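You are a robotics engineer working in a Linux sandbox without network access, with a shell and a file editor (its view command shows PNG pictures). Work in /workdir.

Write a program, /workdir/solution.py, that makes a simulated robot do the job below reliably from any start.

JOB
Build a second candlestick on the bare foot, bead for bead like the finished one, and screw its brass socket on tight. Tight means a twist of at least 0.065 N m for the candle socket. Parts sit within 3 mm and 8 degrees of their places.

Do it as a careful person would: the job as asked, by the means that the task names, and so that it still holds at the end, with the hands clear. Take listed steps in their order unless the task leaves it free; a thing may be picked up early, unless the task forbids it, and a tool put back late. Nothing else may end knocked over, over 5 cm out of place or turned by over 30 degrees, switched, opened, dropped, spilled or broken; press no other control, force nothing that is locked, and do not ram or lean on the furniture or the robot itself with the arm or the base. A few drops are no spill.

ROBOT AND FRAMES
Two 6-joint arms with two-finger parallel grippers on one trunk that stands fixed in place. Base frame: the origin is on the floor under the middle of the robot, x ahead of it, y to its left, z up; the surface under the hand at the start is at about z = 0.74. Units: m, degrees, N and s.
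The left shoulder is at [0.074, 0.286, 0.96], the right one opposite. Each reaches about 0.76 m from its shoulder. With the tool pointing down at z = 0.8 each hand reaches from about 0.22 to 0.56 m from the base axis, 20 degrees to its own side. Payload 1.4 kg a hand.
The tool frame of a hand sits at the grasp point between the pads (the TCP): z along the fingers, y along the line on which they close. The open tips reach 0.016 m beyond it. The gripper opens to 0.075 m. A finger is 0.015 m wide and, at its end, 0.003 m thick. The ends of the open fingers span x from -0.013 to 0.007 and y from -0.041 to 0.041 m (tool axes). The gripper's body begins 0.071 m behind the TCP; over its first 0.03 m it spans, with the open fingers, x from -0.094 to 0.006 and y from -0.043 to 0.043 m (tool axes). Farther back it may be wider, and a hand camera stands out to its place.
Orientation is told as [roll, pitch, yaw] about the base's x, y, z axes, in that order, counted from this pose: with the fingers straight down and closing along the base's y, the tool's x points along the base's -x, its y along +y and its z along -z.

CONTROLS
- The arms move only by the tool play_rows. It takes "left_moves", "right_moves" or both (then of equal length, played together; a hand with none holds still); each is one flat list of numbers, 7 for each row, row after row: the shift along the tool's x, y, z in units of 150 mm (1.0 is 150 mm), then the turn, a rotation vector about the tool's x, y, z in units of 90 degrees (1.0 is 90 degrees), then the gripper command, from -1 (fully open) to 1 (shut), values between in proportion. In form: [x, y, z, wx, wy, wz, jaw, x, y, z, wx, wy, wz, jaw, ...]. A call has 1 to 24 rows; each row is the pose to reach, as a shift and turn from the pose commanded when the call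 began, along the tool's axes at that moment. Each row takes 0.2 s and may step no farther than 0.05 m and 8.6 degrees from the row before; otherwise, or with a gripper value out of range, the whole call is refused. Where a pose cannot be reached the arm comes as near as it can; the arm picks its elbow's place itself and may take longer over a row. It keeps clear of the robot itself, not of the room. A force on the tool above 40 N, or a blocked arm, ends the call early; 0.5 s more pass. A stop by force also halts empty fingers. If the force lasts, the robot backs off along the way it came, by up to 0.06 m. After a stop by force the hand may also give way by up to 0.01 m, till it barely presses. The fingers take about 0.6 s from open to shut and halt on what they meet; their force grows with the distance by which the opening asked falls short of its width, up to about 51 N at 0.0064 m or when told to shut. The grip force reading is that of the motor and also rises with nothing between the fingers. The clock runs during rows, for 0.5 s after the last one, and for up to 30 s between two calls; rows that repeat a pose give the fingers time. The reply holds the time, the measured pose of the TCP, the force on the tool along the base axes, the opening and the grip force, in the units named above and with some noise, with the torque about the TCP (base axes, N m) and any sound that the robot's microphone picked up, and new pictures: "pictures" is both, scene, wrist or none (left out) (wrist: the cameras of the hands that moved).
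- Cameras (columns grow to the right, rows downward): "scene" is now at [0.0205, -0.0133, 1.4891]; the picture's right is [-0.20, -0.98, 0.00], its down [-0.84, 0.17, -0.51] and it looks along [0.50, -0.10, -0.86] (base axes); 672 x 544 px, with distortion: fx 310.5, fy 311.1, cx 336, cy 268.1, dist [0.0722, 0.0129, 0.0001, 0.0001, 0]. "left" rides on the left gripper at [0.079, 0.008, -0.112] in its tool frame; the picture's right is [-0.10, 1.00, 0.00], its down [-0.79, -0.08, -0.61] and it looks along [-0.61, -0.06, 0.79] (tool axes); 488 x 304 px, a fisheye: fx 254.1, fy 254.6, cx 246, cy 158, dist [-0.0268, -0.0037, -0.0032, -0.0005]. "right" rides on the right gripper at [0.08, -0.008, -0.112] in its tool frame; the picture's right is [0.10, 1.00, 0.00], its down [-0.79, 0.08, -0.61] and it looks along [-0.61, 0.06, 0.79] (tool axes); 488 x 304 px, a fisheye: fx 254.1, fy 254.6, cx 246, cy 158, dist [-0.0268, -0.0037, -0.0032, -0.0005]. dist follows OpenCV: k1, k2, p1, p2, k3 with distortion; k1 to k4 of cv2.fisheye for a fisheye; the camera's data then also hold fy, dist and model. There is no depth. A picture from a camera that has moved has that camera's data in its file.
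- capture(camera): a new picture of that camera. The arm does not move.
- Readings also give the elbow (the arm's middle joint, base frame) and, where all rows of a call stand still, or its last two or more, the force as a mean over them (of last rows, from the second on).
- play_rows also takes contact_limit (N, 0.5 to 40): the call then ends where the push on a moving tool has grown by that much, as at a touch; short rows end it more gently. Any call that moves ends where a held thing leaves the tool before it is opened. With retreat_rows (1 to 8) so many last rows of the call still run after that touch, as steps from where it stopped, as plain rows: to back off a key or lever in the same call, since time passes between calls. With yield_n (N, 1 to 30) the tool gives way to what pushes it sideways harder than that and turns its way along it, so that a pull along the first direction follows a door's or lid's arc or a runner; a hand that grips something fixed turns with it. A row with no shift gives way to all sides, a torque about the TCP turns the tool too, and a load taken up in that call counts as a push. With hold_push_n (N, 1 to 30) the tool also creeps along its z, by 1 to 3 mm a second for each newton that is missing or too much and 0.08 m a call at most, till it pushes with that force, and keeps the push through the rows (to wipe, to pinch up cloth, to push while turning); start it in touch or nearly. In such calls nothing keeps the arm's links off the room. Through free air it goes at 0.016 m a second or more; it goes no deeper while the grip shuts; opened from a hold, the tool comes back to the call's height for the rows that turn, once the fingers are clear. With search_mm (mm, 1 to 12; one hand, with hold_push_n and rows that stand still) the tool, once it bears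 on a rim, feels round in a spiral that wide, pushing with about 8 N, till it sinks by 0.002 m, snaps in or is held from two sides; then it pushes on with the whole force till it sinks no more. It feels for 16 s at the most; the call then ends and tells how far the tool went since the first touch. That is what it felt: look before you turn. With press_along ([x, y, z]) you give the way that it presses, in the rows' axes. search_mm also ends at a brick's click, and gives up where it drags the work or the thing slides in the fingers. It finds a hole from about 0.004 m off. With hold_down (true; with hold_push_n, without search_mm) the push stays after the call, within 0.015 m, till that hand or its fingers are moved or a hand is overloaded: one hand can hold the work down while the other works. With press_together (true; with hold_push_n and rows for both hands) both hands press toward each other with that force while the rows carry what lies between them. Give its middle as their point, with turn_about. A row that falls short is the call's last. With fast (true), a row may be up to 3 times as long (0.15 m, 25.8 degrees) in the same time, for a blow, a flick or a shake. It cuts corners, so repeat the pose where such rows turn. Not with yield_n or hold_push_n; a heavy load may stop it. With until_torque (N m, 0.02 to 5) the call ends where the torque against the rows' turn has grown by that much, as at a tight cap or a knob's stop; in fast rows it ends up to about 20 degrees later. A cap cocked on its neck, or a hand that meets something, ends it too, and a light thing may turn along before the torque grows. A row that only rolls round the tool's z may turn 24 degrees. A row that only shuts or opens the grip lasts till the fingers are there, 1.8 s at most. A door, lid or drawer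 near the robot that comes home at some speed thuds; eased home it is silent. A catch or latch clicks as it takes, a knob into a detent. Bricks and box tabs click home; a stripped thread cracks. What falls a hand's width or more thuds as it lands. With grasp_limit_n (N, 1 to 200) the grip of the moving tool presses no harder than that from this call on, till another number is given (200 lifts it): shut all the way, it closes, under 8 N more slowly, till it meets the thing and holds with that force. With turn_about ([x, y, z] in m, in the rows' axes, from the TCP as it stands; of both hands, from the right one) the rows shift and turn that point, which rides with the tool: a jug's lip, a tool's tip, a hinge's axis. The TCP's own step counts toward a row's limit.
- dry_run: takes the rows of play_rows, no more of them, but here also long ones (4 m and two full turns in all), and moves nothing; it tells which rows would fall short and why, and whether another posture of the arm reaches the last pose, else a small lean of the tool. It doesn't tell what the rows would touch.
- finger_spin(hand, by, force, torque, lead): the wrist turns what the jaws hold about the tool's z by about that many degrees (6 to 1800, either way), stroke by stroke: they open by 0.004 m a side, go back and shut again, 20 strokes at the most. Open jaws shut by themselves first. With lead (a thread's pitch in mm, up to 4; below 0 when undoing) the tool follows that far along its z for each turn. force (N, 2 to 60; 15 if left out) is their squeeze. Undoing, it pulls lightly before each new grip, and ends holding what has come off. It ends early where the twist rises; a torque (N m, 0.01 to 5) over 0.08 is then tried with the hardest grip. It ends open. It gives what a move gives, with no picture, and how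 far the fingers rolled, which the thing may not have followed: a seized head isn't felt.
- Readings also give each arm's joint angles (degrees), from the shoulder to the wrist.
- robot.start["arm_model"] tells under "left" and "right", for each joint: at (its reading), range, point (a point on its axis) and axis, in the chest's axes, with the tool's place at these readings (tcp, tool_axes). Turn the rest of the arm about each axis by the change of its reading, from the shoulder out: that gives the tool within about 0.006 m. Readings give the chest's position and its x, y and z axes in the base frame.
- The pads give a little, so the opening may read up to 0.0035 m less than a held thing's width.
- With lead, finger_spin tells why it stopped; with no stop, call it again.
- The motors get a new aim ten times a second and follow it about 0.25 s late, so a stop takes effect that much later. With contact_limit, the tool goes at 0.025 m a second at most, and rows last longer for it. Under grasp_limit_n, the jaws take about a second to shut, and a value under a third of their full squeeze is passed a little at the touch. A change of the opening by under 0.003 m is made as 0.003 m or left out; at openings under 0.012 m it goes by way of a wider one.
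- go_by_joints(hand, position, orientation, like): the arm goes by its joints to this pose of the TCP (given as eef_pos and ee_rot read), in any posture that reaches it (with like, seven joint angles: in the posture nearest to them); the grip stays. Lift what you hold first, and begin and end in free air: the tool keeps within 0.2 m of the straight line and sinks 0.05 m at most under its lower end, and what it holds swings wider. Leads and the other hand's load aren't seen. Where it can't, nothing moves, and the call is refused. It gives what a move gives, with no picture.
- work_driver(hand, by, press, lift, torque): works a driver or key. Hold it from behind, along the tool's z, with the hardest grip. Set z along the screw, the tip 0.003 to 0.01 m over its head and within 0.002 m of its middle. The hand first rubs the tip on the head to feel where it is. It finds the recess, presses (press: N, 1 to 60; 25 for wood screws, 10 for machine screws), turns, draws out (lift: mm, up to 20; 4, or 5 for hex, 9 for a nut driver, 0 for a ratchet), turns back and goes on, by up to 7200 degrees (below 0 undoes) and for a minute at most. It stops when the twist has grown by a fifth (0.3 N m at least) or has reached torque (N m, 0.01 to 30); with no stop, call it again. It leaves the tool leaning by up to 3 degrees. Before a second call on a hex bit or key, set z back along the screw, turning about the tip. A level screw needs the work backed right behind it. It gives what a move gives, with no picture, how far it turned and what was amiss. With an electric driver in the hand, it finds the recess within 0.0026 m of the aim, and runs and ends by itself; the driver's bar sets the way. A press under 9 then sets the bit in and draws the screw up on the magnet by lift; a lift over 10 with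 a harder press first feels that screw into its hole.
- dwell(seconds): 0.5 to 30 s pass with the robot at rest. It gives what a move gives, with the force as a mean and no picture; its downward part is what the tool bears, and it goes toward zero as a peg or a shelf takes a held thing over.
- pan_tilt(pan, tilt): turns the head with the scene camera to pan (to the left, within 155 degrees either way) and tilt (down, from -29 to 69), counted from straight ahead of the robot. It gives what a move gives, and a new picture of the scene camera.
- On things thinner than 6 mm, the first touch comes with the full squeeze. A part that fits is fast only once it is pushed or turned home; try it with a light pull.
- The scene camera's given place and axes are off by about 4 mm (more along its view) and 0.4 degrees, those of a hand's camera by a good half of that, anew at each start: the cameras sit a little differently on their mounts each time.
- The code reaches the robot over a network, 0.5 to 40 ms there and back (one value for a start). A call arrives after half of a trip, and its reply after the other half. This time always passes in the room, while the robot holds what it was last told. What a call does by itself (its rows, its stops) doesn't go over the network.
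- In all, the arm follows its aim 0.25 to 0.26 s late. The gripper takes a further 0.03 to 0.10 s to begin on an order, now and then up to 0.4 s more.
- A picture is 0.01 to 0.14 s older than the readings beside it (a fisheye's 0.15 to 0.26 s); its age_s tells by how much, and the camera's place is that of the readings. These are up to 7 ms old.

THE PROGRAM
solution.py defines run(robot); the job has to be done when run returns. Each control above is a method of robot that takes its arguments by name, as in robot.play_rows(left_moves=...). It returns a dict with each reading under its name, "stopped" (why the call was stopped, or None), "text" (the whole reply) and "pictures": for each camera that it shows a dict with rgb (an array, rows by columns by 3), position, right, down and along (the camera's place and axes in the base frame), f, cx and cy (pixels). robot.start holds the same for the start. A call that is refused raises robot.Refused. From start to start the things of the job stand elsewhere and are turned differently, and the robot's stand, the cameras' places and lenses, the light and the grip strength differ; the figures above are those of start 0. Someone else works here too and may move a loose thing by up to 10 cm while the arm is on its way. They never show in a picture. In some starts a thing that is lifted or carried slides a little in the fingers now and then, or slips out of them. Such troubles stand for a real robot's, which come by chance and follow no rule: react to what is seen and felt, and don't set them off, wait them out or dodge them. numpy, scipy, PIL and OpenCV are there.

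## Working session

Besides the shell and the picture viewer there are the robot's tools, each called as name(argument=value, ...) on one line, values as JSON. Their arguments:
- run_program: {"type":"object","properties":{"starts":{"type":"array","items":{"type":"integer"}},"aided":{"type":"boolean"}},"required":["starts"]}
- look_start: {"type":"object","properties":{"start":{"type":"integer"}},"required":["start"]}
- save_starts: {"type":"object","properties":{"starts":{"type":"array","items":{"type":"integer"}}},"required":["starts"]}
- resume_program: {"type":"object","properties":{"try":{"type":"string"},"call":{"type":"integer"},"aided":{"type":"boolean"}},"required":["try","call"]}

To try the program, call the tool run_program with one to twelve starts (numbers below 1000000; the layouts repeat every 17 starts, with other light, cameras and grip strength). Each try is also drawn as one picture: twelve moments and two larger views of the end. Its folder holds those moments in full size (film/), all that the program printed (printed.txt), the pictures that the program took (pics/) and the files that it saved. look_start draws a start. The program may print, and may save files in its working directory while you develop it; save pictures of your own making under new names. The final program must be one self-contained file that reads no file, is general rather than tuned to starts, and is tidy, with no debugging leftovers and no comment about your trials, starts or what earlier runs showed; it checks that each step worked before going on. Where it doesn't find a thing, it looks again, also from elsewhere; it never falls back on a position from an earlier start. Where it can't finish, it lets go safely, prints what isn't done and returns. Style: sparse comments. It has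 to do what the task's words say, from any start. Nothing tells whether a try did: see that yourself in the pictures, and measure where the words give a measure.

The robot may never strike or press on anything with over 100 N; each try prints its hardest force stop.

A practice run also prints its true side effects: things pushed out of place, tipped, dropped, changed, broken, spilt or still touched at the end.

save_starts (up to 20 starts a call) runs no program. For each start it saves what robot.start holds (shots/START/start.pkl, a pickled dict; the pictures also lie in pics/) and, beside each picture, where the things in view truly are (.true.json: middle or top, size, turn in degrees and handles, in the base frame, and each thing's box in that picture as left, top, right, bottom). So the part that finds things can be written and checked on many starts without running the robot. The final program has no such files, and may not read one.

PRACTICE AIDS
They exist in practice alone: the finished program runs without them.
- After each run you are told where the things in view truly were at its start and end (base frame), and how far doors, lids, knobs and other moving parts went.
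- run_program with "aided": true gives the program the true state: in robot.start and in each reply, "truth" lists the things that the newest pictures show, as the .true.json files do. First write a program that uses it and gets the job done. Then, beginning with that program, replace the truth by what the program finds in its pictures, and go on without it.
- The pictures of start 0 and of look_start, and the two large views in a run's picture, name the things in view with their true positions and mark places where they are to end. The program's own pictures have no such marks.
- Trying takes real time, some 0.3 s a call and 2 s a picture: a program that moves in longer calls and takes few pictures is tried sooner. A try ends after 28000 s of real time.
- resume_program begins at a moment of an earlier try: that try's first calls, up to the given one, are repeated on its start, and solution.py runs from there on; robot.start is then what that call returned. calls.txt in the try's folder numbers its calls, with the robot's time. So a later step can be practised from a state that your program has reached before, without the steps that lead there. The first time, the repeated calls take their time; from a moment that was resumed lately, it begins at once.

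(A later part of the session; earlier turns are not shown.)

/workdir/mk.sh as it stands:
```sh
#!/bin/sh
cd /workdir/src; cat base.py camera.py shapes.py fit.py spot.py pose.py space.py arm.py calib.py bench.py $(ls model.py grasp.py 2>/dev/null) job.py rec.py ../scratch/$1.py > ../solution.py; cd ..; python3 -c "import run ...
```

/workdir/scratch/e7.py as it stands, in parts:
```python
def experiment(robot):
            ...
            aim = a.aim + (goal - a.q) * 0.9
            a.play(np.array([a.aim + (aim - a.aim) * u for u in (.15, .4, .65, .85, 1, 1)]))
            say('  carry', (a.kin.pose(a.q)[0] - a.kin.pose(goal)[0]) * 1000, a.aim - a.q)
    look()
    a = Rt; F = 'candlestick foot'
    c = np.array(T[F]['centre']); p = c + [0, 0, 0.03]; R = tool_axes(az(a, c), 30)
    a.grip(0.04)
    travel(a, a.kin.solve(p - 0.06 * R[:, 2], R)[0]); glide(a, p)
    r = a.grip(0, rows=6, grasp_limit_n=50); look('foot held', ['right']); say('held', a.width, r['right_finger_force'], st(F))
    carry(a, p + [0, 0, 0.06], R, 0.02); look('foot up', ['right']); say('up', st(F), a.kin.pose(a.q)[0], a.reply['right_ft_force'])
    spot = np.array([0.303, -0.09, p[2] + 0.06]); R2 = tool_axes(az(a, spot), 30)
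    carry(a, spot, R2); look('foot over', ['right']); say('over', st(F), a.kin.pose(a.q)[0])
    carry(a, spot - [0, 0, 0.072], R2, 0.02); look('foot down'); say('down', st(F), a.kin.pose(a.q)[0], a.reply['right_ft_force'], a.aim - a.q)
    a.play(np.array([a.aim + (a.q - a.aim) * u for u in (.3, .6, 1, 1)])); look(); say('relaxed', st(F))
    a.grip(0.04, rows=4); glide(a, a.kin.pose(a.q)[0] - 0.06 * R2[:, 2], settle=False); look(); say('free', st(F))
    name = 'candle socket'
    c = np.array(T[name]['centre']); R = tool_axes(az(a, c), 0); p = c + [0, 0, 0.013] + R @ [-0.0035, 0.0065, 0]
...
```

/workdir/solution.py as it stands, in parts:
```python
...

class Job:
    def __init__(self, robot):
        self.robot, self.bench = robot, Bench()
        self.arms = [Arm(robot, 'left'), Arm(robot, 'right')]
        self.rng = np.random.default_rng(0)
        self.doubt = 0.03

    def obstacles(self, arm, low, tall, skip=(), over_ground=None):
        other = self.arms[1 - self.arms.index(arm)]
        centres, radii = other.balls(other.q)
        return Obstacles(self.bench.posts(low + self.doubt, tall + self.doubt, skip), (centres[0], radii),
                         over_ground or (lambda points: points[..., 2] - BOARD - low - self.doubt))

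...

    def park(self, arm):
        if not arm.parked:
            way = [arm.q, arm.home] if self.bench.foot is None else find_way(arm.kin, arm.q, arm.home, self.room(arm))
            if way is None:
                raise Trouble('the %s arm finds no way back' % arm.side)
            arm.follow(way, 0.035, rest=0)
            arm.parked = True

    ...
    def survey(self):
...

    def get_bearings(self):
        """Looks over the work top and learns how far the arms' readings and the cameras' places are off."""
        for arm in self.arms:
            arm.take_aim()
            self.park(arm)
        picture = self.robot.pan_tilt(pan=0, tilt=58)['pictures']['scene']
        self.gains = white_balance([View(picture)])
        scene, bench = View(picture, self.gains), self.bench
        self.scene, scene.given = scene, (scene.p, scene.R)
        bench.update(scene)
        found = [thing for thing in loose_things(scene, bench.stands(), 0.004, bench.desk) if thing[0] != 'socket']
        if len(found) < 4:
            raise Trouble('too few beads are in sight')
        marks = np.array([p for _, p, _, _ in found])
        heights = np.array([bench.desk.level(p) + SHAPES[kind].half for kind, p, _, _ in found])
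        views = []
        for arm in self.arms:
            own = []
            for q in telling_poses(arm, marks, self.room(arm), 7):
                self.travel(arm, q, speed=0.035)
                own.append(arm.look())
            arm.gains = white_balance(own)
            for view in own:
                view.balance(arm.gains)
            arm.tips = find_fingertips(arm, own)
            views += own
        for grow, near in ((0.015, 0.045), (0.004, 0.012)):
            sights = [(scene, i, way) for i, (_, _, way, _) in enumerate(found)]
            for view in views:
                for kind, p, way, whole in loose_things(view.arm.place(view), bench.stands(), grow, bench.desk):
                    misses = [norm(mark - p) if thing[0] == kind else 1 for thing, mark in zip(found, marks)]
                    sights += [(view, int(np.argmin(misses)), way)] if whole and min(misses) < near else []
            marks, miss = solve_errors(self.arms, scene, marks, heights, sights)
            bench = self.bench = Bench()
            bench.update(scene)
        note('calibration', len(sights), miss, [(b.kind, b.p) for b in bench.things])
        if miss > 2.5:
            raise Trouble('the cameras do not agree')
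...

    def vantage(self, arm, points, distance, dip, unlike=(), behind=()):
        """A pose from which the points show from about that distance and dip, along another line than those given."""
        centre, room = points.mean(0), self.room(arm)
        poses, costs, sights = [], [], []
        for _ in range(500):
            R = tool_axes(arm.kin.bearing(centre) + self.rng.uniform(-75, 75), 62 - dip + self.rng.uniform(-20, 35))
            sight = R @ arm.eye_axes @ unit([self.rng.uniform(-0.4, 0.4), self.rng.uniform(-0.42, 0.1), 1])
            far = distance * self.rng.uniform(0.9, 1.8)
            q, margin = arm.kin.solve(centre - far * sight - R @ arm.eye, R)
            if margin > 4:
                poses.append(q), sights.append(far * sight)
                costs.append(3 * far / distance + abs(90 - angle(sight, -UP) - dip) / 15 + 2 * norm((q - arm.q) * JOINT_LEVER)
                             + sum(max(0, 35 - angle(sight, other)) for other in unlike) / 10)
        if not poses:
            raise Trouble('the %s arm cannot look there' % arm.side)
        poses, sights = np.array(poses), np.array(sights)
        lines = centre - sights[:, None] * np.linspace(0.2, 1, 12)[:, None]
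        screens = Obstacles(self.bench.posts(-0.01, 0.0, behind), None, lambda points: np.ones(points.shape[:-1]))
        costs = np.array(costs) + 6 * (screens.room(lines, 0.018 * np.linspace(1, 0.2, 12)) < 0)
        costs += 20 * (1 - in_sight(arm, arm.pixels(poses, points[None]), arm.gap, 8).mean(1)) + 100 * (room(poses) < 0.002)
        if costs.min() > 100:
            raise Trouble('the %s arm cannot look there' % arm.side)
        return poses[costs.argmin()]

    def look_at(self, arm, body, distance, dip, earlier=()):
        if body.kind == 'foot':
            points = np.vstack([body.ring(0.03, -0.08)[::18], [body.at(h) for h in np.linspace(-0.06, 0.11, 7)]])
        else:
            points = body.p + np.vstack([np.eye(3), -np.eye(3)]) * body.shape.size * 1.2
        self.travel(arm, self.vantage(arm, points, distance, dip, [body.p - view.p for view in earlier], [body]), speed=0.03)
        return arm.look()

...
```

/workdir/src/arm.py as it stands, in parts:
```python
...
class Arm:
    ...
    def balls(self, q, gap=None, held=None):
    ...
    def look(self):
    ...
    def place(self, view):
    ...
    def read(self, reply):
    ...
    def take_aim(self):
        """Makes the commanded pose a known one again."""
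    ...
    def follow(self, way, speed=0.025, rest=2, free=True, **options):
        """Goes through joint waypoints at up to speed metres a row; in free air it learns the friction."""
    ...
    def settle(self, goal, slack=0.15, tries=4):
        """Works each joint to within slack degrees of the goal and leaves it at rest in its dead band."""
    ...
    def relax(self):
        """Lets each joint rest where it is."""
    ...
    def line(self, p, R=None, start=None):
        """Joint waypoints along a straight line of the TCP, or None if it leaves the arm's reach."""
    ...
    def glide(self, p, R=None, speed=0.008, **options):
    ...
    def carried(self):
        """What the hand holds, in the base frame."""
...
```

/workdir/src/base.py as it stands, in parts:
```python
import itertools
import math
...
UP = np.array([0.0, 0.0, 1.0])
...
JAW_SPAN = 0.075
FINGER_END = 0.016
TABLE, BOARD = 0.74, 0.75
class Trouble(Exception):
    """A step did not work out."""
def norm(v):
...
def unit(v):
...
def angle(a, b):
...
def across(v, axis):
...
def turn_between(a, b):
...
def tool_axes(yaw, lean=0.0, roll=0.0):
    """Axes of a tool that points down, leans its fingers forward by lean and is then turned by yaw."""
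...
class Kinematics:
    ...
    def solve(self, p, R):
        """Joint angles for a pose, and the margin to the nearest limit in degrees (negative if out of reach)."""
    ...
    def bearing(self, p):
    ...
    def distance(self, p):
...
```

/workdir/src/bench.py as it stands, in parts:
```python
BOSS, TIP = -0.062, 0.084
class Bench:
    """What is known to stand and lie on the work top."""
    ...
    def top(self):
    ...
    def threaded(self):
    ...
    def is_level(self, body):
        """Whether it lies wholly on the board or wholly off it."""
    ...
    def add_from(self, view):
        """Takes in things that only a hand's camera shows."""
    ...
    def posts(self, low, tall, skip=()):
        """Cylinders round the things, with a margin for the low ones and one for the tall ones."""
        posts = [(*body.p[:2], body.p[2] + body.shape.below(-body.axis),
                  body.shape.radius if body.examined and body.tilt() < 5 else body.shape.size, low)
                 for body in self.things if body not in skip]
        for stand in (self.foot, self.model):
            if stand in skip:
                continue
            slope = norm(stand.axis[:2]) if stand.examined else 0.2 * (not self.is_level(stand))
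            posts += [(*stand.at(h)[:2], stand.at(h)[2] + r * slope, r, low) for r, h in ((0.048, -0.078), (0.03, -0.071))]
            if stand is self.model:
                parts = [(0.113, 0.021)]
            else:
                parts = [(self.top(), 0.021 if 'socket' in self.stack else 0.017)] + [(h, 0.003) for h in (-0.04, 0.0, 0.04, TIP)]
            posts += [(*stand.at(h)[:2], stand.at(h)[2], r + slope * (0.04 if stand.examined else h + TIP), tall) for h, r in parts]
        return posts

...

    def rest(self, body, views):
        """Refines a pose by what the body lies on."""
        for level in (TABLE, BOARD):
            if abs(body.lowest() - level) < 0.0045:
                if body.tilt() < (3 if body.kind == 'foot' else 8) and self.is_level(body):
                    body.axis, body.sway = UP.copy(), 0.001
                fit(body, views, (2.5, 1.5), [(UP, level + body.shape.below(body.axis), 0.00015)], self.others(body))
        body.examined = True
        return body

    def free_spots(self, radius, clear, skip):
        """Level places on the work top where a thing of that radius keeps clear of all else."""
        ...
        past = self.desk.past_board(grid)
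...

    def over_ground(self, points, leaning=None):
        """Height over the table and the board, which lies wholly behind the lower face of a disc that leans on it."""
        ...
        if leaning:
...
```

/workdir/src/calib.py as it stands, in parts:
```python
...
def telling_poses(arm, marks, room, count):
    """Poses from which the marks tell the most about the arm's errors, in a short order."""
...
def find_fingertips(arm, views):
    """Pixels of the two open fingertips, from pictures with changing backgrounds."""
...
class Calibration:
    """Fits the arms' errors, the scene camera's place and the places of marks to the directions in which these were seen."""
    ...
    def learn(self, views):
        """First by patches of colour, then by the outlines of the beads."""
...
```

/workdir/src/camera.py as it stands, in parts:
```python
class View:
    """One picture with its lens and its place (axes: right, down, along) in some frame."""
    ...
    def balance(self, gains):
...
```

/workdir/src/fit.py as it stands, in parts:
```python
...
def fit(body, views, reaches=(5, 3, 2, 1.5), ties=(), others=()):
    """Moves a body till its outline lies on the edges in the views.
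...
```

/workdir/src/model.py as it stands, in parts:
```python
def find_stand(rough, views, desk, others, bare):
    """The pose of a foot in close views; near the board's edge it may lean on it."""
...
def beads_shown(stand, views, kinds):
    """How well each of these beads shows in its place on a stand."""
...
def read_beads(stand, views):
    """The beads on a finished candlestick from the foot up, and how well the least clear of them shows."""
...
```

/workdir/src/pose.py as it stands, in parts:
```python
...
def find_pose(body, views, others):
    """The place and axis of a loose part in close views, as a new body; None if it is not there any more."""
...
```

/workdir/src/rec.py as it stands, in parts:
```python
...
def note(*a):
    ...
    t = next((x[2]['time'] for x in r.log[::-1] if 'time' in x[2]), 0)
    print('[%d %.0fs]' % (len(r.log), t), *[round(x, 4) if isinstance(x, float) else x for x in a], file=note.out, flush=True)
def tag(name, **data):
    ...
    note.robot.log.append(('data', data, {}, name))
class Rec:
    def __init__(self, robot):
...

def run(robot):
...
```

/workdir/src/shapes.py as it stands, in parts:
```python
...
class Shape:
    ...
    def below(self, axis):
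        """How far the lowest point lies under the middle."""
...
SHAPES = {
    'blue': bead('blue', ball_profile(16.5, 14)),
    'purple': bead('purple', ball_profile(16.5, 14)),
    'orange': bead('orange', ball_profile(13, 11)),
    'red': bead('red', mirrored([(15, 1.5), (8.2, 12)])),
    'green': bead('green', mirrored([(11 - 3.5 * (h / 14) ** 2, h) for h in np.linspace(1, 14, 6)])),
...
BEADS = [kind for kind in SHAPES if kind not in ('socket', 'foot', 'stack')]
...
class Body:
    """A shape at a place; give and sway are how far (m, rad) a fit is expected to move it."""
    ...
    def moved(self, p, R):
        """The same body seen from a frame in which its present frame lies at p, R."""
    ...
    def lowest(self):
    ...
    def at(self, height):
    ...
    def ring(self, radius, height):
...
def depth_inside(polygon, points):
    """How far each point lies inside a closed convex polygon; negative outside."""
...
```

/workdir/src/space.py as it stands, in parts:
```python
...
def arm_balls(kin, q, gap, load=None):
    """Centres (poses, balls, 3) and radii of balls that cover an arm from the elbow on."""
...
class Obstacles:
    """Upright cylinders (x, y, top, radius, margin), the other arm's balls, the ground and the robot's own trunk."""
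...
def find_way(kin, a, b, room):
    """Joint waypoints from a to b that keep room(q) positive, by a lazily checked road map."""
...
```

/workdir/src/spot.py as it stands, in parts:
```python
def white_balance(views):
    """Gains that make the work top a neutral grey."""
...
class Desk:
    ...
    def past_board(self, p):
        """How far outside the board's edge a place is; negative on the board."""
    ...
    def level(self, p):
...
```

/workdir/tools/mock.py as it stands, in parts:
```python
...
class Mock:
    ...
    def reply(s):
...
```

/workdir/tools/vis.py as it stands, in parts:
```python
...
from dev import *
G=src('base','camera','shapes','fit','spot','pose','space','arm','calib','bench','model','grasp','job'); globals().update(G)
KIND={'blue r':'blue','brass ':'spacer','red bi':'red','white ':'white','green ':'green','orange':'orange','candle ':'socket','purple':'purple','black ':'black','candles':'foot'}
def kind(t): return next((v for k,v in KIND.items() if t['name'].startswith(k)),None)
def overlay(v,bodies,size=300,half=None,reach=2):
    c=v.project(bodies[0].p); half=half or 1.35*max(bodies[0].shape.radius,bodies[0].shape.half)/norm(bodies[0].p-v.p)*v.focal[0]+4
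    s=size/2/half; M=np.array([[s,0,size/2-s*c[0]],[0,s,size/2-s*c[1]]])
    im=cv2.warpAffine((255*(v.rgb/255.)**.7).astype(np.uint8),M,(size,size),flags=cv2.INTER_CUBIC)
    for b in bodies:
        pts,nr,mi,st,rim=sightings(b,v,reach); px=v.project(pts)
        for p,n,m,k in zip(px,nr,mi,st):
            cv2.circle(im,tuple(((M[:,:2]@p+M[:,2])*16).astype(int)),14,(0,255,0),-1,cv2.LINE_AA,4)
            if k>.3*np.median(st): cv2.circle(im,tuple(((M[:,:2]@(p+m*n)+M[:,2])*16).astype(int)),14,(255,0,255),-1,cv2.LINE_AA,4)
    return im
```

View /workdir/scratch/m.png

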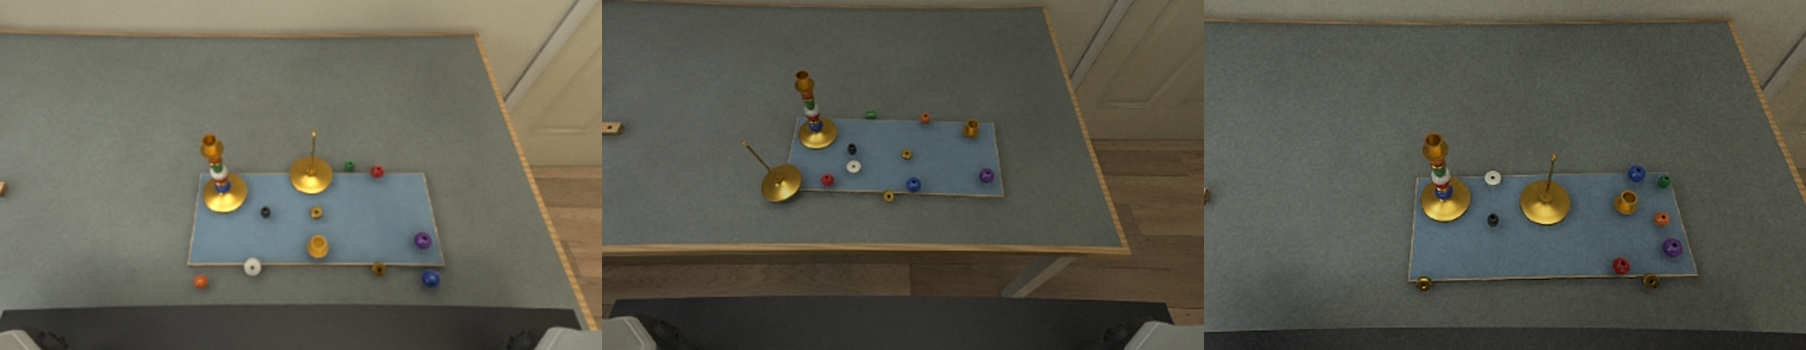

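```bash
cd /workdir && cat > src/grasp.py <<'E'


HOVER = 0.045


def grip_width(kind):
    return {'foot': 0.005, 'socket': 0.028}.get(kind, 2 * SHAPES[kind].radius)


def held_at(kind, lean):
    """Where a body is to lie in the tool's axes, as deep between the pads as its underside allows."""
    height, floor = {'foot': (0.03, 0.03), 'socket': (0.008, 0.012)}.get(kind, (0.0, SHAPES[kind].half - 0.002))
    sin, cos = math.sin(math.radians(lean)), math.cos(math.radians(lean))
    axis = np.array([-sin, 0, -cos])
    depth = np.clip((floor - 0.005 * abs(sin)) / max(cos, 0.1), 0.0025 if abs(lean) < 45 else 0.0045,
                    {'foot': 0.014, 'socket': 0.011}.get(kind, 0.0085))
    return Body(kind, np.array([0.003 - 0.3 * depth, 0, FINGER_END - depth]) - height * axis, axis)


def lean_of(held):
    return math.degrees(math.atan2(-held.axis[0], -held.axis[2]))


class Grip:
    """A way to take a body. The fingers close square to its axis, unless the grip is askew."""

    def __init__(self, arm, body, R, lean, askew):
        self.arm, self.R, self.lean, self.askew = arm, R, lean, askew
        self.held = held_at(body.kind, lean)
        if askew:
            self.held.axis = R.T @ body.axis * -np.sign(R[:, 2] @ body.axis)
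        self.width = 2 * body.shape.below(np.roll(self.held.axis, 1)) if askew else grip_width(body.kind)

    def pose(self, body, back=0.0):
        axis = self.R @ self.held.axis
        R = self.R if self.askew else turn_between(axis, body.axis * np.sign(body.axis @ axis)) @ self.R
        return body.p - R @ self.held.p - back * R[:, 2], R


def clearances(arm, bench, q, gap, skip, leaning=None):
    """The least room between the hand and the things, and between the hand and the ground."""
    centres, radii = arm_balls(arm.kin, np.array(q), gap)
    radii = radii + 0.003 * (radii > 0.0115)
    things = Obstacles(bench.posts(0.0, 0.004, skip), None, lambda points: np.ones(points.shape[:-1]))
    return things.room(centres, radii).min(), (bench.over_ground(centres, leaning) - radii).min()


def find_grips(arm, bench, body, leans, askew=False):
    """All ways in which the arm can take the body, each with a cost for how awkward it is."""
    grips = []
    leaning = body if body.kind in ('spacer', 'white') and 5 < body.tilt() < 65 else None
    upper = body.axis * (1 if body.kind == 'socket' else np.sign(body.axis[2] + 1e-9))
    axes = [UP] if askew else [upper, -upper] if body.kind in BEADS and body.tilt() > 30 else [upper]
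    for axis, lean, yaw in itertools.product(axes, leans, arm.kin.bearing(body.p) + np.arange(0, 360, 10)):
        R = turn_between(UP + [1e-9, 0, 0], axis) @ tool_axes(yaw, lean)
        slant = angle(R[:, 2], -UP)
        if slant > 60 or askew and 0.65 < abs(R[:, 1] @ body.axis) < 0.97:
            continue
        grip = Grip(arm, body, R, lean, askew)
        q, margins = zip(*(arm.kin.solve(*grip.pose(body, back)) for back in (0, 0.02, HOVER)))
        if min(margins) < 2:
            continue
        strain = slant / 60 + max(0, 8 - min(margins)) / 6 + abs(q[0][5]) / 200 + abs(q[0][4] - 90) / 60
        options = []
        for spare, price in ((0.014, 0), (0.008, 1)):
            gap = grip.width + spare + 0.016 * (body.kind == 'foot')
            room, floor = clearances(arm, bench, q, gap, [body], leaning)
            if room > 0.001 and floor > -0.0005:
                options.append((strain + price + max(0, 0.01 - room) / 0.003 + max(0, 0.001 - floor) / 0.001, gap))
        if options:
            grip.cost, grip.gap = min(options)
            grips.append(grip)
    return grips


def over_rod(foot, held, R, height):
    """The tool's pose, turned about as R, with the held part in line with the rod and its underside that high over the tip."""
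    R = turn_between(R @ held.axis, foot.axis) @ R
    return foot.at(TIP + height) - R @ held.at(-held.shape.half), R


def rod_depth(bench, held):
    """How far down the rod the hand can bring a part, before its seat or before the rod meets the gripper's body."""
    room = (held.at(-held.shape.half)[2] + 0.06) / max(-held.axis[2], 0.1)
    return min(TIP - bench.top() - 0.002, room, 0.1)


def rod_approach(arm, bench, held):
    """The cost and the tool's axes of the easiest way to bring the held part down the rod; None if there is none."""
    ways = []
    for yaw in range(-90, 91, 15):
        R = tool_axes(arm.kin.bearing(bench.foot.p) + yaw, lean_of(held))
        q, margins = zip(*(arm.kin.solve(*over_rod(bench.foot, held, R, height)) for height in (0.03, 0, -rod_depth(bench, held))))
        if min(margins) > 2.5:
            room = min(clearances(arm, bench, q, grip_width(held.kind) + 0.012, [bench.foot]))
            if room > 0.008:
                ways.append((max(0, 8 - min(margins)) / 4 + abs(yaw) / 120 + abs(q[1][4] - 90) / 30 + max(0, 0.02 - room) / 0.01, R))
    return min(ways, key=lambda way: way[0], default=None)


def resting_cost(body):
    """How far from a sure stand a body is if it is let go in this attitude; lying down is second best."""
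    tilt = body.tilt()
    if tilt < body.shape.topple - 8:
        return tilt / 15
    return 5 + (90 - tilt) / 30 if body.kind in BEADS else 5 + tilt / 30


def set_down_pose(arm, bench, held, spots, skip):
    """The cheapest way to set the held body on one of the spots (x, y, z, cost), as (cost, position, axes)."""
    lean = float(np.clip(lean_of(held), -30, 45))
    slants = [(resting_cost(held.moved(0, tool_axes(0, slant))), slant) for slant in (lean, 45, 38, 30, 15, 0, -15, -23, -30)]
    choices = sorted((spot[3] + cost, k, slant) for k, spot in enumerate(spots) for cost, slant in slants)
    for cost, k, slant in choices[:1500]:
        spot = spots[k, :3]
        for yaw in (0, 25, -25, 50, -50, 80, -80):
            R = tool_axes(arm.kin.bearing(spot) + yaw, slant)
            R = turn_between(R @ held.axis, UP) @ R if angle(R @ held.axis, UP) < 7 else R
            p = spot + held.shape.below(R @ held.axis) * UP - R @ held.p
            if arm.kin.solve(p, R)[1] < 4:
                continue
            q, margins = zip(*(arm.kin.solve(at, R) for at in (p, p + 0.07 * UP, p - HOVER * R[:, 2])))
            room, floor = clearances(arm, bench, q, grip_width(held.kind) + 0.02, skip)
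            if min(margins) > 3 and room > 0.008 and floor > -0.0015:
                return cost, p, R
    return None


def stroke_range(arm, p):
    """The widest range of yaws through which the arm can turn its upright hand about the place p."""
    yaws = arm.kin.bearing(p) + np.arange(-130, 131, 5)
    free = [min(arm.kin.solve(p + h * UP, tool_axes(yaw))[1] for h in (0.0, 0.025)) > 4 for yaw in yaws]
    runs = [[yaw for yaw, _ in run] for ok, run in itertools.groupby(zip(yaws, free), lambda pair: pair[1]) if ok]
    return max(((run[0], run[-1]) for run in runs), key=np.ptp, default=(0, 0))
E
python3 - <<'E'
s=open('/workdir/src/job.py').read()
a=s.index('    def get_bearings'); b=s.index('    def vantage')
s=s[:a]+'''    def get_bearings(self):
        """Looks over the work top and learns how far the arms' readings and the cameras' places are off."""
        for arm in self.arms:
            arm.take_aim()
            self.park(arm)
        picture = self.robot.pan_tilt(pan=0, tilt=58)['pictures']['scene']
        self.gains = white_balance([View(picture)])
        self.scene = View(picture, self.gains)
        self.bench = Bench(self.scene)
        marks = np.array([body.p for body in self.bench.things if body.kind != 'socket'])
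        views = []
        for arm in self.arms:
            own = []
            for q in telling_poses(arm, marks, self.room(arm), 7):
                self.travel(arm, q, speed=0.035)
                own.append(arm.look())
            arm.gains = white_balance(own)
            for view in own:
                view.balance(arm.gains)
            arm.tips = find_fingertips(arm, own)
            views += own
        calibration = Calibration(self.arms, self.scene)
        calibration.learn(views)
        note('calibration', calibration.miss, calibration.count)
        tag('errors', errors=[a.errors for a in self.arms], gains=[a.gains for a in self.arms], scene=(self.scene.p, self.scene.R))
        if calibration.miss > 1.5:
            raise Trouble('the cameras do not agree')
        self.bench, self.doubt = Bench(self.scene), 0.0

'''+s[b:]
s=s.replace("self.robot, self.bench = robot, Bench()","self.robot, self.bench, self.wanted = robot, None, None").replace("if self.bench.foot is None else","if self.bench is None else")
s=s.replace("self.doubt = 0.03","self.doubt = 0.02")
a=s.index('    def look_at'); 
s=s[:a]+'''    def look_at(self, body, distance, dip, earlier=(), arm=None):
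        """A picture of the body by the nearer hand that can take one."""
        if body.kind == 'foot':
            points = np.vstack([body.ring(0.03, -0.08)[::18], [body.at(h) for h in np.linspace(-0.06, 0.11, 7)]])
        else:
            points = body.p + np.vstack([np.eye(3), -np.eye(3)]) * body.shape.size * 1.2
        first = arm or min(self.arms, key=lambda arm: arm.kin.distance(body.p) + 0.05 * arm.parked)
        for arm in (first, first, self.other(first)):
            goal = self.vantage(arm, points, distance, dip, [body.p - view.p for view in earlier], [body])
            if goal is not None and self.try_travel(arm, goal, speed=0.03):
                return arm.look()
        raise Trouble('no hand can get a look at the ' + body.kind)
'''
s=s.replace('''        if not poses:
            raise Trouble('the %s arm cannot look there' % arm.side)
''','''        if not poses:
            return None
''').replace('''        if costs.min() > 100:
            raise Trouble('the %s arm cannot look there' % arm.side)
        return poses[costs.argmin()]''','''        return poses[costs.argmin()] if costs.min() < 100 else None''')
a=s.index('    def obstacles'); b=s.index('    def park')
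s=s[:a]+'''    def other(self, arm):
        return self.arms[1 - self.arms.index(arm)]

    def room(self, arm, skip=()):
        """The function that tells how much room the arm has, beyond the margins for travel."""
        centres, radii = self.other(arm).balls(self.other(arm).q)
        low = 0.012 + self.doubt
        obstacles = Obstacles(self.bench.posts(low, low + 0.01, skip), (centres[0], radii), lambda points: points[..., 2] - BOARD - low)
        return lambda q: obstacles.room(*arm.balls(q))

    def try_travel(self, arm, goal, skip=(), **options):
        self.park(self.other(arm))
        way = find_way(arm.kin, arm.q, goal, self.room(arm, skip))
        if way is not None:
            arm.parked = False
            arm.follow(way, **options)
        return way is not None

    def travel(self, arm, goal, skip=(), **options):
        if not self.try_travel(arm, goal, skip, **options):
            raise Trouble('the %s arm finds no free way' % arm.side)

'''+s[b:]
s=s.replace('class Job:\n','class Cell:\n    """The two arms and what they know of the work top: moving about and looking."""\n\n').replace("self.robot, self.bench, self.wanted = robot, None, None","self.robot, self.bench = robot, None")
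open('/workdir/src/cell.py','w').write(s)
E
cat > src/job.py <<'E'


FOOT_MASS = 0.5
LEANS = range(-90, 91, 10)


class Job(Cell):
    """The steps of building the candlestick."""

    wanted = None

    def examine_stand(self, rough, dips):
        bench, views = self.bench, []
        for dip in dips:
            views.append(self.look_at(rough, 0.22, dip, views, views[-1].arm if views else None))
        others = bench.things + (bench.threaded() if rough is bench.foot else [])
        stand = find_stand(rough, views, bench.desk, others, rough is bench.foot)
        note('stand', stand.p, stand.tilt(), stand.score, versus(stand))
        if stand.score < 0.45:
            raise Trouble('a foot is not where it was seen')
        return bench.rest(stand, views, others), views

    def read_model(self):
        bench = self.bench
        bench.model, views = self.examine_stand(bench.model, (20, 30))
        kinds, clearness = read_beads(bench.model, views)
        note('model', kinds, clearness)
        if clearness < 0.45:
            raise Trouble('the beads of the finished candlestick are not clear to see')
        self.wanted = kinds + ['socket']

    def examine(self, rough):
        """The exact pose of a loose part, and the views that gave it."""
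        bench, views = self.bench, []
        for dip in (42, 60):
            views.append(self.look_at(rough, 0.165, dip, views, views[-1].arm if views else None))
            body = find_pose(rough, views, bench.others(rough))
            if body is None:
                bench.things.remove(rough)
                raise Trouble('the %s part is not where it was seen' % rough.kind)
            if body.tilt() < 6 and body.score > 0.55 and bench.is_level(body):
                break
        bench.things[bench.things.index(rough)] = body
        bench.rest(body, views, bench.others(body))
        bench.add_from(views[-1])
        note('examined', body.kind, len(views), body.tilt(), body.score, versus(body))
        return body, views

    def screwing_arms(self, foot):
        return [arm for arm in self.arms if np.ptp(stroke_range(arm, foot.at(TIP + 0.02))) >= 85]

    def builders(self, kind):
        """The arms that can put on such a part if it stands upright."""
        if kind == 'socket':
            return self.screwing_arms(self.bench.foot)
        return [arm for arm in self.arms if any(rod_approach(arm, self.bench, held_at(kind, lean)) for lean in (0, 20))]

    def spots_for(self, body):
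        """Free places (x, y, z, cost) where the body would be handier."""
        bench = self.bench
        spots = bench.free_spots(body.shape.radius, 0.02, [body])
        far = np.array([arm.kin.distance(spots) for arm in self.arms])
        if body.kind == 'foot':
            cost = 40 * np.maximum(far.min(0) - 0.37, 0) + 15 * np.maximum(far.max(0) - 0.46, 0) + 20 * np.maximum(0.27 - far.min(0), 0)
            cost += 100 * (far.min(0) > 0.395)
        else:
            reach = far[[self.arms.index(arm) for arm in self.builders(body.kind) or self.arms]]
            cost = (30 * np.maximum(np.abs(reach - 0.36) - 0.05, 0) + 100 * (reach > 0.455)).min(0) + 30 * np.maximum(0.29 - spots[:, 0], 0)
        cost += 2 * norm((spots - body.p)[:, :2]) + 40 * np.maximum(0.05 - bench.free_room(spots, [body]) + body.shape.radius, 0)
        return np.column_stack([spots, cost])[np.argsort(cost)[:120]]

    def choose_grip(self, body):
        """The grip that leads most surely to the rod: straight on to it if possible, else by a handier place."""
        bench, spots, outcomes, best = self.bench, self.spots_for(body), {}, None
        leans = {'foot': (20, 30, 40, 45), 'socket': range(-90, 91, 10)}.get(body.kind, LEANS)
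        grips = [grip for arm in self.arms for grip in find_grips(arm, bench, body, leans)]
        if body.kind in ('blue', 'purple', 'orange', 'green', 'black') and body.tilt() > 30:
            grips += [grip for arm in self.arms for grip in find_grips(arm, bench, body, (-30, -15, 0, 15, 30, 45), True)]
        for grip in sorted(grips, key=lambda grip: grip.cost + 8 * grip.askew):
            key = grip.arm, grip.lean, grip.askew
            if best and grip.cost + 8 * grip.askew > best.total:
                break
            if key not in outcomes:
                direct = not grip.askew and self.can_put_on(grip.arm, grip.held)
                if direct:
                    outcomes[key] = direct[0] + abs(grip.lean) / 30
                else:
                    down = set_down_pose(grip.arm, bench, grip.held, spots, [body])
                    outcomes[key] = down[0] + 4 + 4 * grip.askew if down else np.inf
            grip.total = grip.cost + outcomes[key] + self.rng.uniform(0, 0.1 + 0.7 * self.setbacks)
            best = grip if grip.total < (best.total if best else 100) else best
        if best is None:
            raise Trouble('there is no way to take the %s part' % body.kind)
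        return best

    def can_put_on(self, arm, held):
        if held.kind == 'foot' or abs(held.axis[1]) > 0.15:
            return None
        if held.kind == 'socket' and (abs(lean_of(held)) > 6 or arm not in self.screwing_arms(self.bench.foot)):
            return None
        return rod_approach(arm, self.bench, held)

    def take(self, body, views):
        bench, grip = self.bench, self.choose_grip(body)
        arm = grip.arm
        note('grip', body.kind, arm.side, grip.lean, grip.askew, grip.gap, grip.cost, grip.total)
        self.park(self.other(arm))
        arm.grip(grip.gap)
        self.travel(arm, arm.kin.solve(*grip.pose(body, HOVER))[0], [body] if body.kind == 'foot' else [])
        view = arm.look()
        others = bench.things + bench.threaded() if body.kind == 'foot' else bench.others(body)
        seen = fit(Body(body.kind, body.p, body.axis, 0.002, 0.02), [view], (4, 2.5, 1.5), others=others)
        note('hover', (seen.p - body.p) * 1000, seen.score)
        if seen.score < 0.25 or norm(across(seen.p - body.p, unit(body.p - view.p))) > 0.004:
            body.examined = False
            raise Trouble('the %s part is not where it was seen' % body.kind)
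        bench.rest(body, views + [view], others)
        p, R = grip.pose(body)
        try:
            goal = arm.glide(p, R)
            if norm(arm.kin.pose(arm.q)[0] - p) > 0.0015:
                arm.settle(goal, 0.2, 2)
            note('at grip', (arm.kin.pose(arm.q)[0] - p) @ R * 1000)
            arm.grip(0.0, 7, grasp_limit_n=50 if body.kind == 'foot' else 18)
            note('closed', arm.width, grip.width, arm.reply[arm.side + '_finger_force'])
            if not max(grip.width - (0.012 if grip.askew else 0.0045), 0.002) < arm.width < grip.width + 0.003:
                raise Trouble('the fingers missed the %s part' % body.kind)
        except Trouble:
            body.examined = False
            self.let_go(arm, grip.gap)
            raise
        p, R = arm.kin.pose(arm.q)
        arm.held, arm.gap = grip.held, arm.width
        arm.held.p = R.T @ (body.p - p) * [1, 0, 1]
        if body.kind == 'foot':
            arm.burden = FOOT_MASS
        else:
            bench.things.remove(body)
        height = 0.07 if body.kind == 'foot' else 0.04
        lifts = [p + height * UP - back * across(R[:, 2], UP) for back in (0, 0.03, 0.06)] + [p - HOVER * R[:, 2]]
        arm.glide(next((top for top in lifts if arm.line(top)), lifts[-1]), speed=0.01)
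        self.check_hold(arm, arm.look(), 0.0015)
        return arm

    def check_hold(self, arm, view, give):
        """Measures how the part lies in the fingers."""
        held = arm.held
        if arm.width < max(arm.gap - 0.004, 0.002):
            raise Trouble('the %s part has slipped out' % held.kind)
        own = copy.copy(view)
        own.p, own.R = arm.eye, arm.eye_axes
        ties = [(np.array([0.0, 1.0, 0.0]), 0.0, 0.0004)]
        trials = [fit(Body(held.kind, held.p, held.axis, give, 0.04), [own], (3, 2, 1.5), ties),
                  fit(Body(held.kind, held.p, held.axis, 0.004, 0.15), [own], (9, 6, 4, 2.5, 1.5), ties)]
        arm.held = trials[trials[1].score > trials[0].score + 0.08]
        note('held', arm.held.p * 1000, lean_of(arm.held), arm.held.axis[1], [round(t.score, 2) for t in trials], versus(arm.carried()))

    def let_go(self, arm, gap):
        """Opens the fingers and draws them back."""
        arm.held, arm.burden = None, 0.0
        arm.relax()
        arm.grip(gap, 4)
        p, R = arm.kin.pose(arm.q)
        backs = [p - back * R[:, 2] for back in (HOVER, 0.03, 0.015)] + [p + 0.02 * UP]
        arm.glide(next((back for back in backs if arm.line(back)), p), speed=0.012)

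    def set_down(self, arm):
        bench, held = self.bench, arm.held
        skip = [bench.foot] if held.kind == 'foot' else []
        down = set_down_pose(arm, bench, held, self.spots_for(bench.foot if skip else arm.carried()), skip)
        if down is None:
            raise Trouble('there is no place for the %s part' % held.kind)
        _, p, R = down
        note('set down', down[0], p, held.moved(p, R).tilt())
        self.travel(arm, arm.kin.solve(p + (0.07 if skip else 0.04) * UP, R)[0], skip, speed=0.015)
        self.check_hold(arm, arm.look(), 0.0007)
        before, now = held.moved(p, R), arm.held.moved(p, R)
        arm.glide(p + (before.lowest() - now.lowest() - (0.002 if skip else 0.0)) * UP, R, 0.006)
        body = arm.carried()
        note('down', (arm.kin.pose(arm.q)[0] - p) * 1000, versus(body))
        if skip:
            bench.foot = body
        else:
            bench.things.append(body)
        self.let_go(arm, grip_width(held.kind) + (0.03 if skip else 0.016))

    def sight_rod(self, arm):
        """Measures the part in the hand and the rod in one picture; gives how far the rod's tip lies off the part's axis."""
        bench, view = self.bench, arm.look()
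        self.check_hold(arm, view, 0.0007)
        foot, part = bench.foot, arm.carried()
        seen = Body('foot', foot.p, foot.axis, 0.001, 0.001)
        fit(seen, [view], (5, 3, 2, 1.5), [(UP, foot.p[2], 0.0002)], bench.things + bench.threaded() + [part])
        note('rod', (seen.p - foot.p) * 1000, seen.tilt(), seen.score, versus(seen))
        if seen.score < 0.4:
            foot.examined = False
            raise Trouble('the foot is not where it was seen')
        foot.p = seen.p
        return foot.at(TIP) - part.at(-part.shape.half)

    def nudge(self, arm, shift):
        """Shifts the held part sideways by the wrist alone, whose joints make the finest steps."""
        mouth = arm.kin.pose(arm.q)[1] @ arm.held.at(-arm.held.shape.half)
        jacobian = arm.kin.jacobian(arm.q)
        slopes = (jacobian[:3] + np.cross(jacobian[3:].T, mouth).T)[:2, 3:]
        step = np.linalg.solve(slopes.T @ slopes + np.eye(3) * 0.0003 ** 2, slopes.T @ shift[:2])
        goal = arm.q + np.concatenate([np.zeros(3), step])
        arm.settle(goal, np.array([9, 9, 9, 0.12, 0.15, 0.3]), 3)

    def find_rod(self, arm, R):
        """Brings the held part's bore on to the rod's tip."""
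        bench = self.bench
        heights = [height for height in (0.055, 0.042, 0.03) if arm.kin.solve(*over_rod(bench.foot, arm.held, R, height))[1] > 2]
        self.travel(arm, arm.kin.solve(*over_rod(bench.foot, arm.held, R, (heights + [0.03])[0]))[0], speed=0.02)
        self.sight_rod(arm)
        arm.glide(*over_rod(bench.foot, arm.held, R, 0.005))
        for _ in range(4):
            miss = self.sight_rod(arm)
            note('miss', miss * 1000, truly(arm))
            if norm(miss[:2]) < 0.001:
                break
            self.nudge(arm, miss)
        sink = 0.011 - miss[2]
        goal = arm.q + [0, sink / -arm.kin.jacobian(arm.q)[2, 1], 0, 0, 0, 0]
        arm.follow([arm.q, goal], 0.003, free=False)
        short = (arm.kin.pose(arm.q)[0] - arm.kin.pose(goal)[0])[2]
        note('dipped', short * 1000, truly(arm))
        return short

    def thread(self, arm, R):
        bench = self.bench
        short = self.find_rod(arm, R)
        if short > 0.005:
            arm.glide(*over_rod(bench.foot, arm.held, R, 0.03))
            raise Trouble('the %s bead did not go on the rod' % arm.held.kind)
        p, R = over_rod(bench.foot, arm.held, R, -rod_depth(bench, arm.held))
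        arm.glide(p, R, 0.008, free=False)
        note('lowered', (arm.kin.pose(arm.q)[0] - p) * 1000, truly(arm))
        held, arm.held = arm.held, None
        arm.relax()
        arm.grip(grip_width(held.kind) + 0.014, 4)
        bench.stack.append(held.kind)
        arm.glide(*over_rod(bench.foot, held, R, 0.025), speed=0.015)
        arm.grip(JAW_SPAN)
        bench.foot, views = self.examine_stand(bench.foot, (22,))
        note('shown', np.array(beads_shown(bench.foot, views, bench.stack)))

    def step(self):
        bench = self.bench
        self.survey()
        if self.wanted is None:
            return self.read_model()
        if not bench.foot.examined or bench.foot.tilt() > 2 or not self.screwing_arms(bench.foot):
            bench.foot, views = self.examine_stand(bench.foot, (30, 50))
            if bench.foot.tilt() > 2 or not self.screwing_arms(bench.foot):
                self.set_down(self.take(bench.foot, views))
            return
        kind = self.wanted[len(bench.stack)]
        parts = [body for body in bench.things if body.kind == kind]
        if not parts:
            raise Trouble('the %s part is not to be seen' % kind)
        arm = self.take(*self.examine(parts[0]))
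        direct = self.can_put_on(arm, arm.held)
        if direct:
            self.thread(arm, direct[1])
        else:
            self.set_down(arm)
E
python3 - <<'E'
s=open('/workdir/src/bench.py').read()
s=s.replace("def rest(self, body, views):","def rest(self, body, views, others):").replace("0.00015)], self.others(body))","0.00015)], others)")
a=s.index('    def free_spots'); b=s.index('    def over_ground')
s=s[:a]+'''    def free_room(self, spots, skip):
        """How far each spot is from the nearest thing; tall things count as wider."""
        return np.min([norm(spots[:, :2] - [x, y]) - size - 0.05 * (top > BOARD + 0.1) for x, y, top, size, _ in self.posts(0, 0, skip)], 0)

    def free_spots(self, radius, clear, skip):
        """Level places on the work top where a thing of that radius keeps clear of all else."""
        grid = np.stack(np.meshgrid(np.arange(0.2, 0.56, 0.01), np.arange(-0.46, 0.47, 0.01)), -1).reshape(-1, 2)
        past = self.desk.past_board(grid)
        free = (np.abs(past) > radius + 0.012) & (past < 0.17) & (depth_inside(self.desk.top, grid) > radius + 0.01)
        free &= (grid[:, 0] > 0.19 + radius) & (self.free_room(grid, skip) > radius + clear)
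        return np.column_stack([grid, self.desk.level(grid)])[free]

'''+s[b:]
open('/workdir/src/bench.py','w').write(s)
s=open('/workdir/src/rec.py').read()
s=s.replace("class Rec:",'''KIND={'blue r':'blue','brass ':'spacer','red bi':'red','white ':'white','green ':'green','orange':'orange','candle ':'socket','purple':'purple','black ':'black','candles':'foot'}
def truth_near(kind, p):
    for x in note.robot.log[::-1][:3]:
        T = [t for t in x[2].get('truth') or [] if KIND.get(t['name'][:7], KIND.get(t['name'][:6])) == kind and norm(p - t['centre']) < .06]
        if T: return min(T, key=lambda t: norm(p - t['centre']))
def versus(body):
    t = truth_near(body.kind, body.p)
    return 'vs %s t%d' % (((body.p - t['centre']) * 1000).round(1), t['tilt']) if t else ''
def truly(arm):
    b = arm.carried(); t, f = truth_near(b.kind, b.p), truth_near('foot', note.job.bench.foot.p)
    return 'true %s t%d/%d' % ((np.array(f['centre']) + [0, 0, TIP + b.shape.half] - t['centre']) * 1000, t['tilt'], f['tilt']) if t and f else ''
class Rec:''').replace("round(x, 4) if isinstance(x, float) else x","round(float(x), 4) if isinstance(x, float) else x.round(1 if np.abs(x).max() > 1 else 3) if isinstance(x, np.ndarray) and x.size else x")
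open('/workdir/src/rec.py','w').write(s)
E
sed -i 's/^import itertools$/import copy\nimport itertools/' src/base.py
sed -i 's/\$(ls model.py grasp.py 2>\/dev\/null) job.py/model.py grasp.py cell.py job.py/' mk.sh
sed -i "s/'grasp','job')/'grasp','cell','job')/" tools/vis.py
cat > scratch/e11.py <<'E'


def experiment(robot):
    job = note.job = Job(robot); job.setbacks = 0
    job.get_bearings()
    for k in range(25):
        try:
            job.step()
        except Trouble as e:
            note('TROUBLE', e); print(e); job.setbacks += 1
            if job.setbacks > 2 or any(a.held for a in job.arms): break
        if len(job.bench.stack) == 7: break
    print(len(job.bench.stack), 'beads')
    job.survey()
E
./mk.sh e11
```

```text
(no output)
```

run_program(starts=[0], aided=true)

```text
start 0: the program ran to its end; ended at 669 s after 275 calls; force stops 0; side effects: none; picture: runs/018_start0/film.png
truly, at the start (base frame, m): candlestick foot middle [0.493, -0.074, 0.834], turned -90.0 degrees; blue round bead middle [0.481, -0.306, 0.764], turned -47.0 degrees; brass spacer bead middle [0.407, -0.035, 0.755], turned 4.0 degrees; red bicone bead middle [0.258, -0.185, 0.752], turned -60.0 degrees; white disc bead middle [0.364, 0.111, 0.756], turned -81.0 degrees; green barrel bead middle [0.299, -0.063, 0.754], turned -167.0 degrees; brass spacer bead middle [0.345, 0.057, 0.755], turned -96.0 degrees; orange round bead middle [0.346, -0.114, 0.761], turned 62.0 degrees; candle socket middle [0.533, -0.222, 0.761], turned 115.0 degrees; finished candlestick middle [0.477, 0.092, 0.848], turned -92.0 degrees; purple round bead middle [0.349, -0.306, 0.764], turned -92.0 degrees; black barrel bead middle [0.422, 0.004, 0.764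], turned -92.0 degrees; blue project board middle [0.418, -0.096, 0.745], turned -92.0 degrees
truly, at the end (base frame, m): candlestick foot middle [0.259, 0.155, 0.824], turned -52.0 degrees; blue round bead middle [0.26, 0.155, 0.776], turned 21.0 degrees; brass spacer bead middle [0.259, 0.154, 0.87], turned 72.0 degrees; red bicone bead middle [0.258, 0.154, 0.813], turned -139.0 degrees; white disc bead middle [0.26, 0.155, 0.831], turned -35.0 degrees; green barrel bead middle [0.258, 0.155, 0.85], turned 153.0 degrees; brass spacer bead middle [0.259, 0.155, 0.795], turned -92.0 degrees; orange round bead middle [0.259, 0.156, 0.886], turned -9.0 degrees; candle socket middle [0.533, -0.222, 0.761], turned 115.0 degrees; purple round bead middle [0.349, -0.306, 0.764], turned -92.0 degrees
7 beads
```

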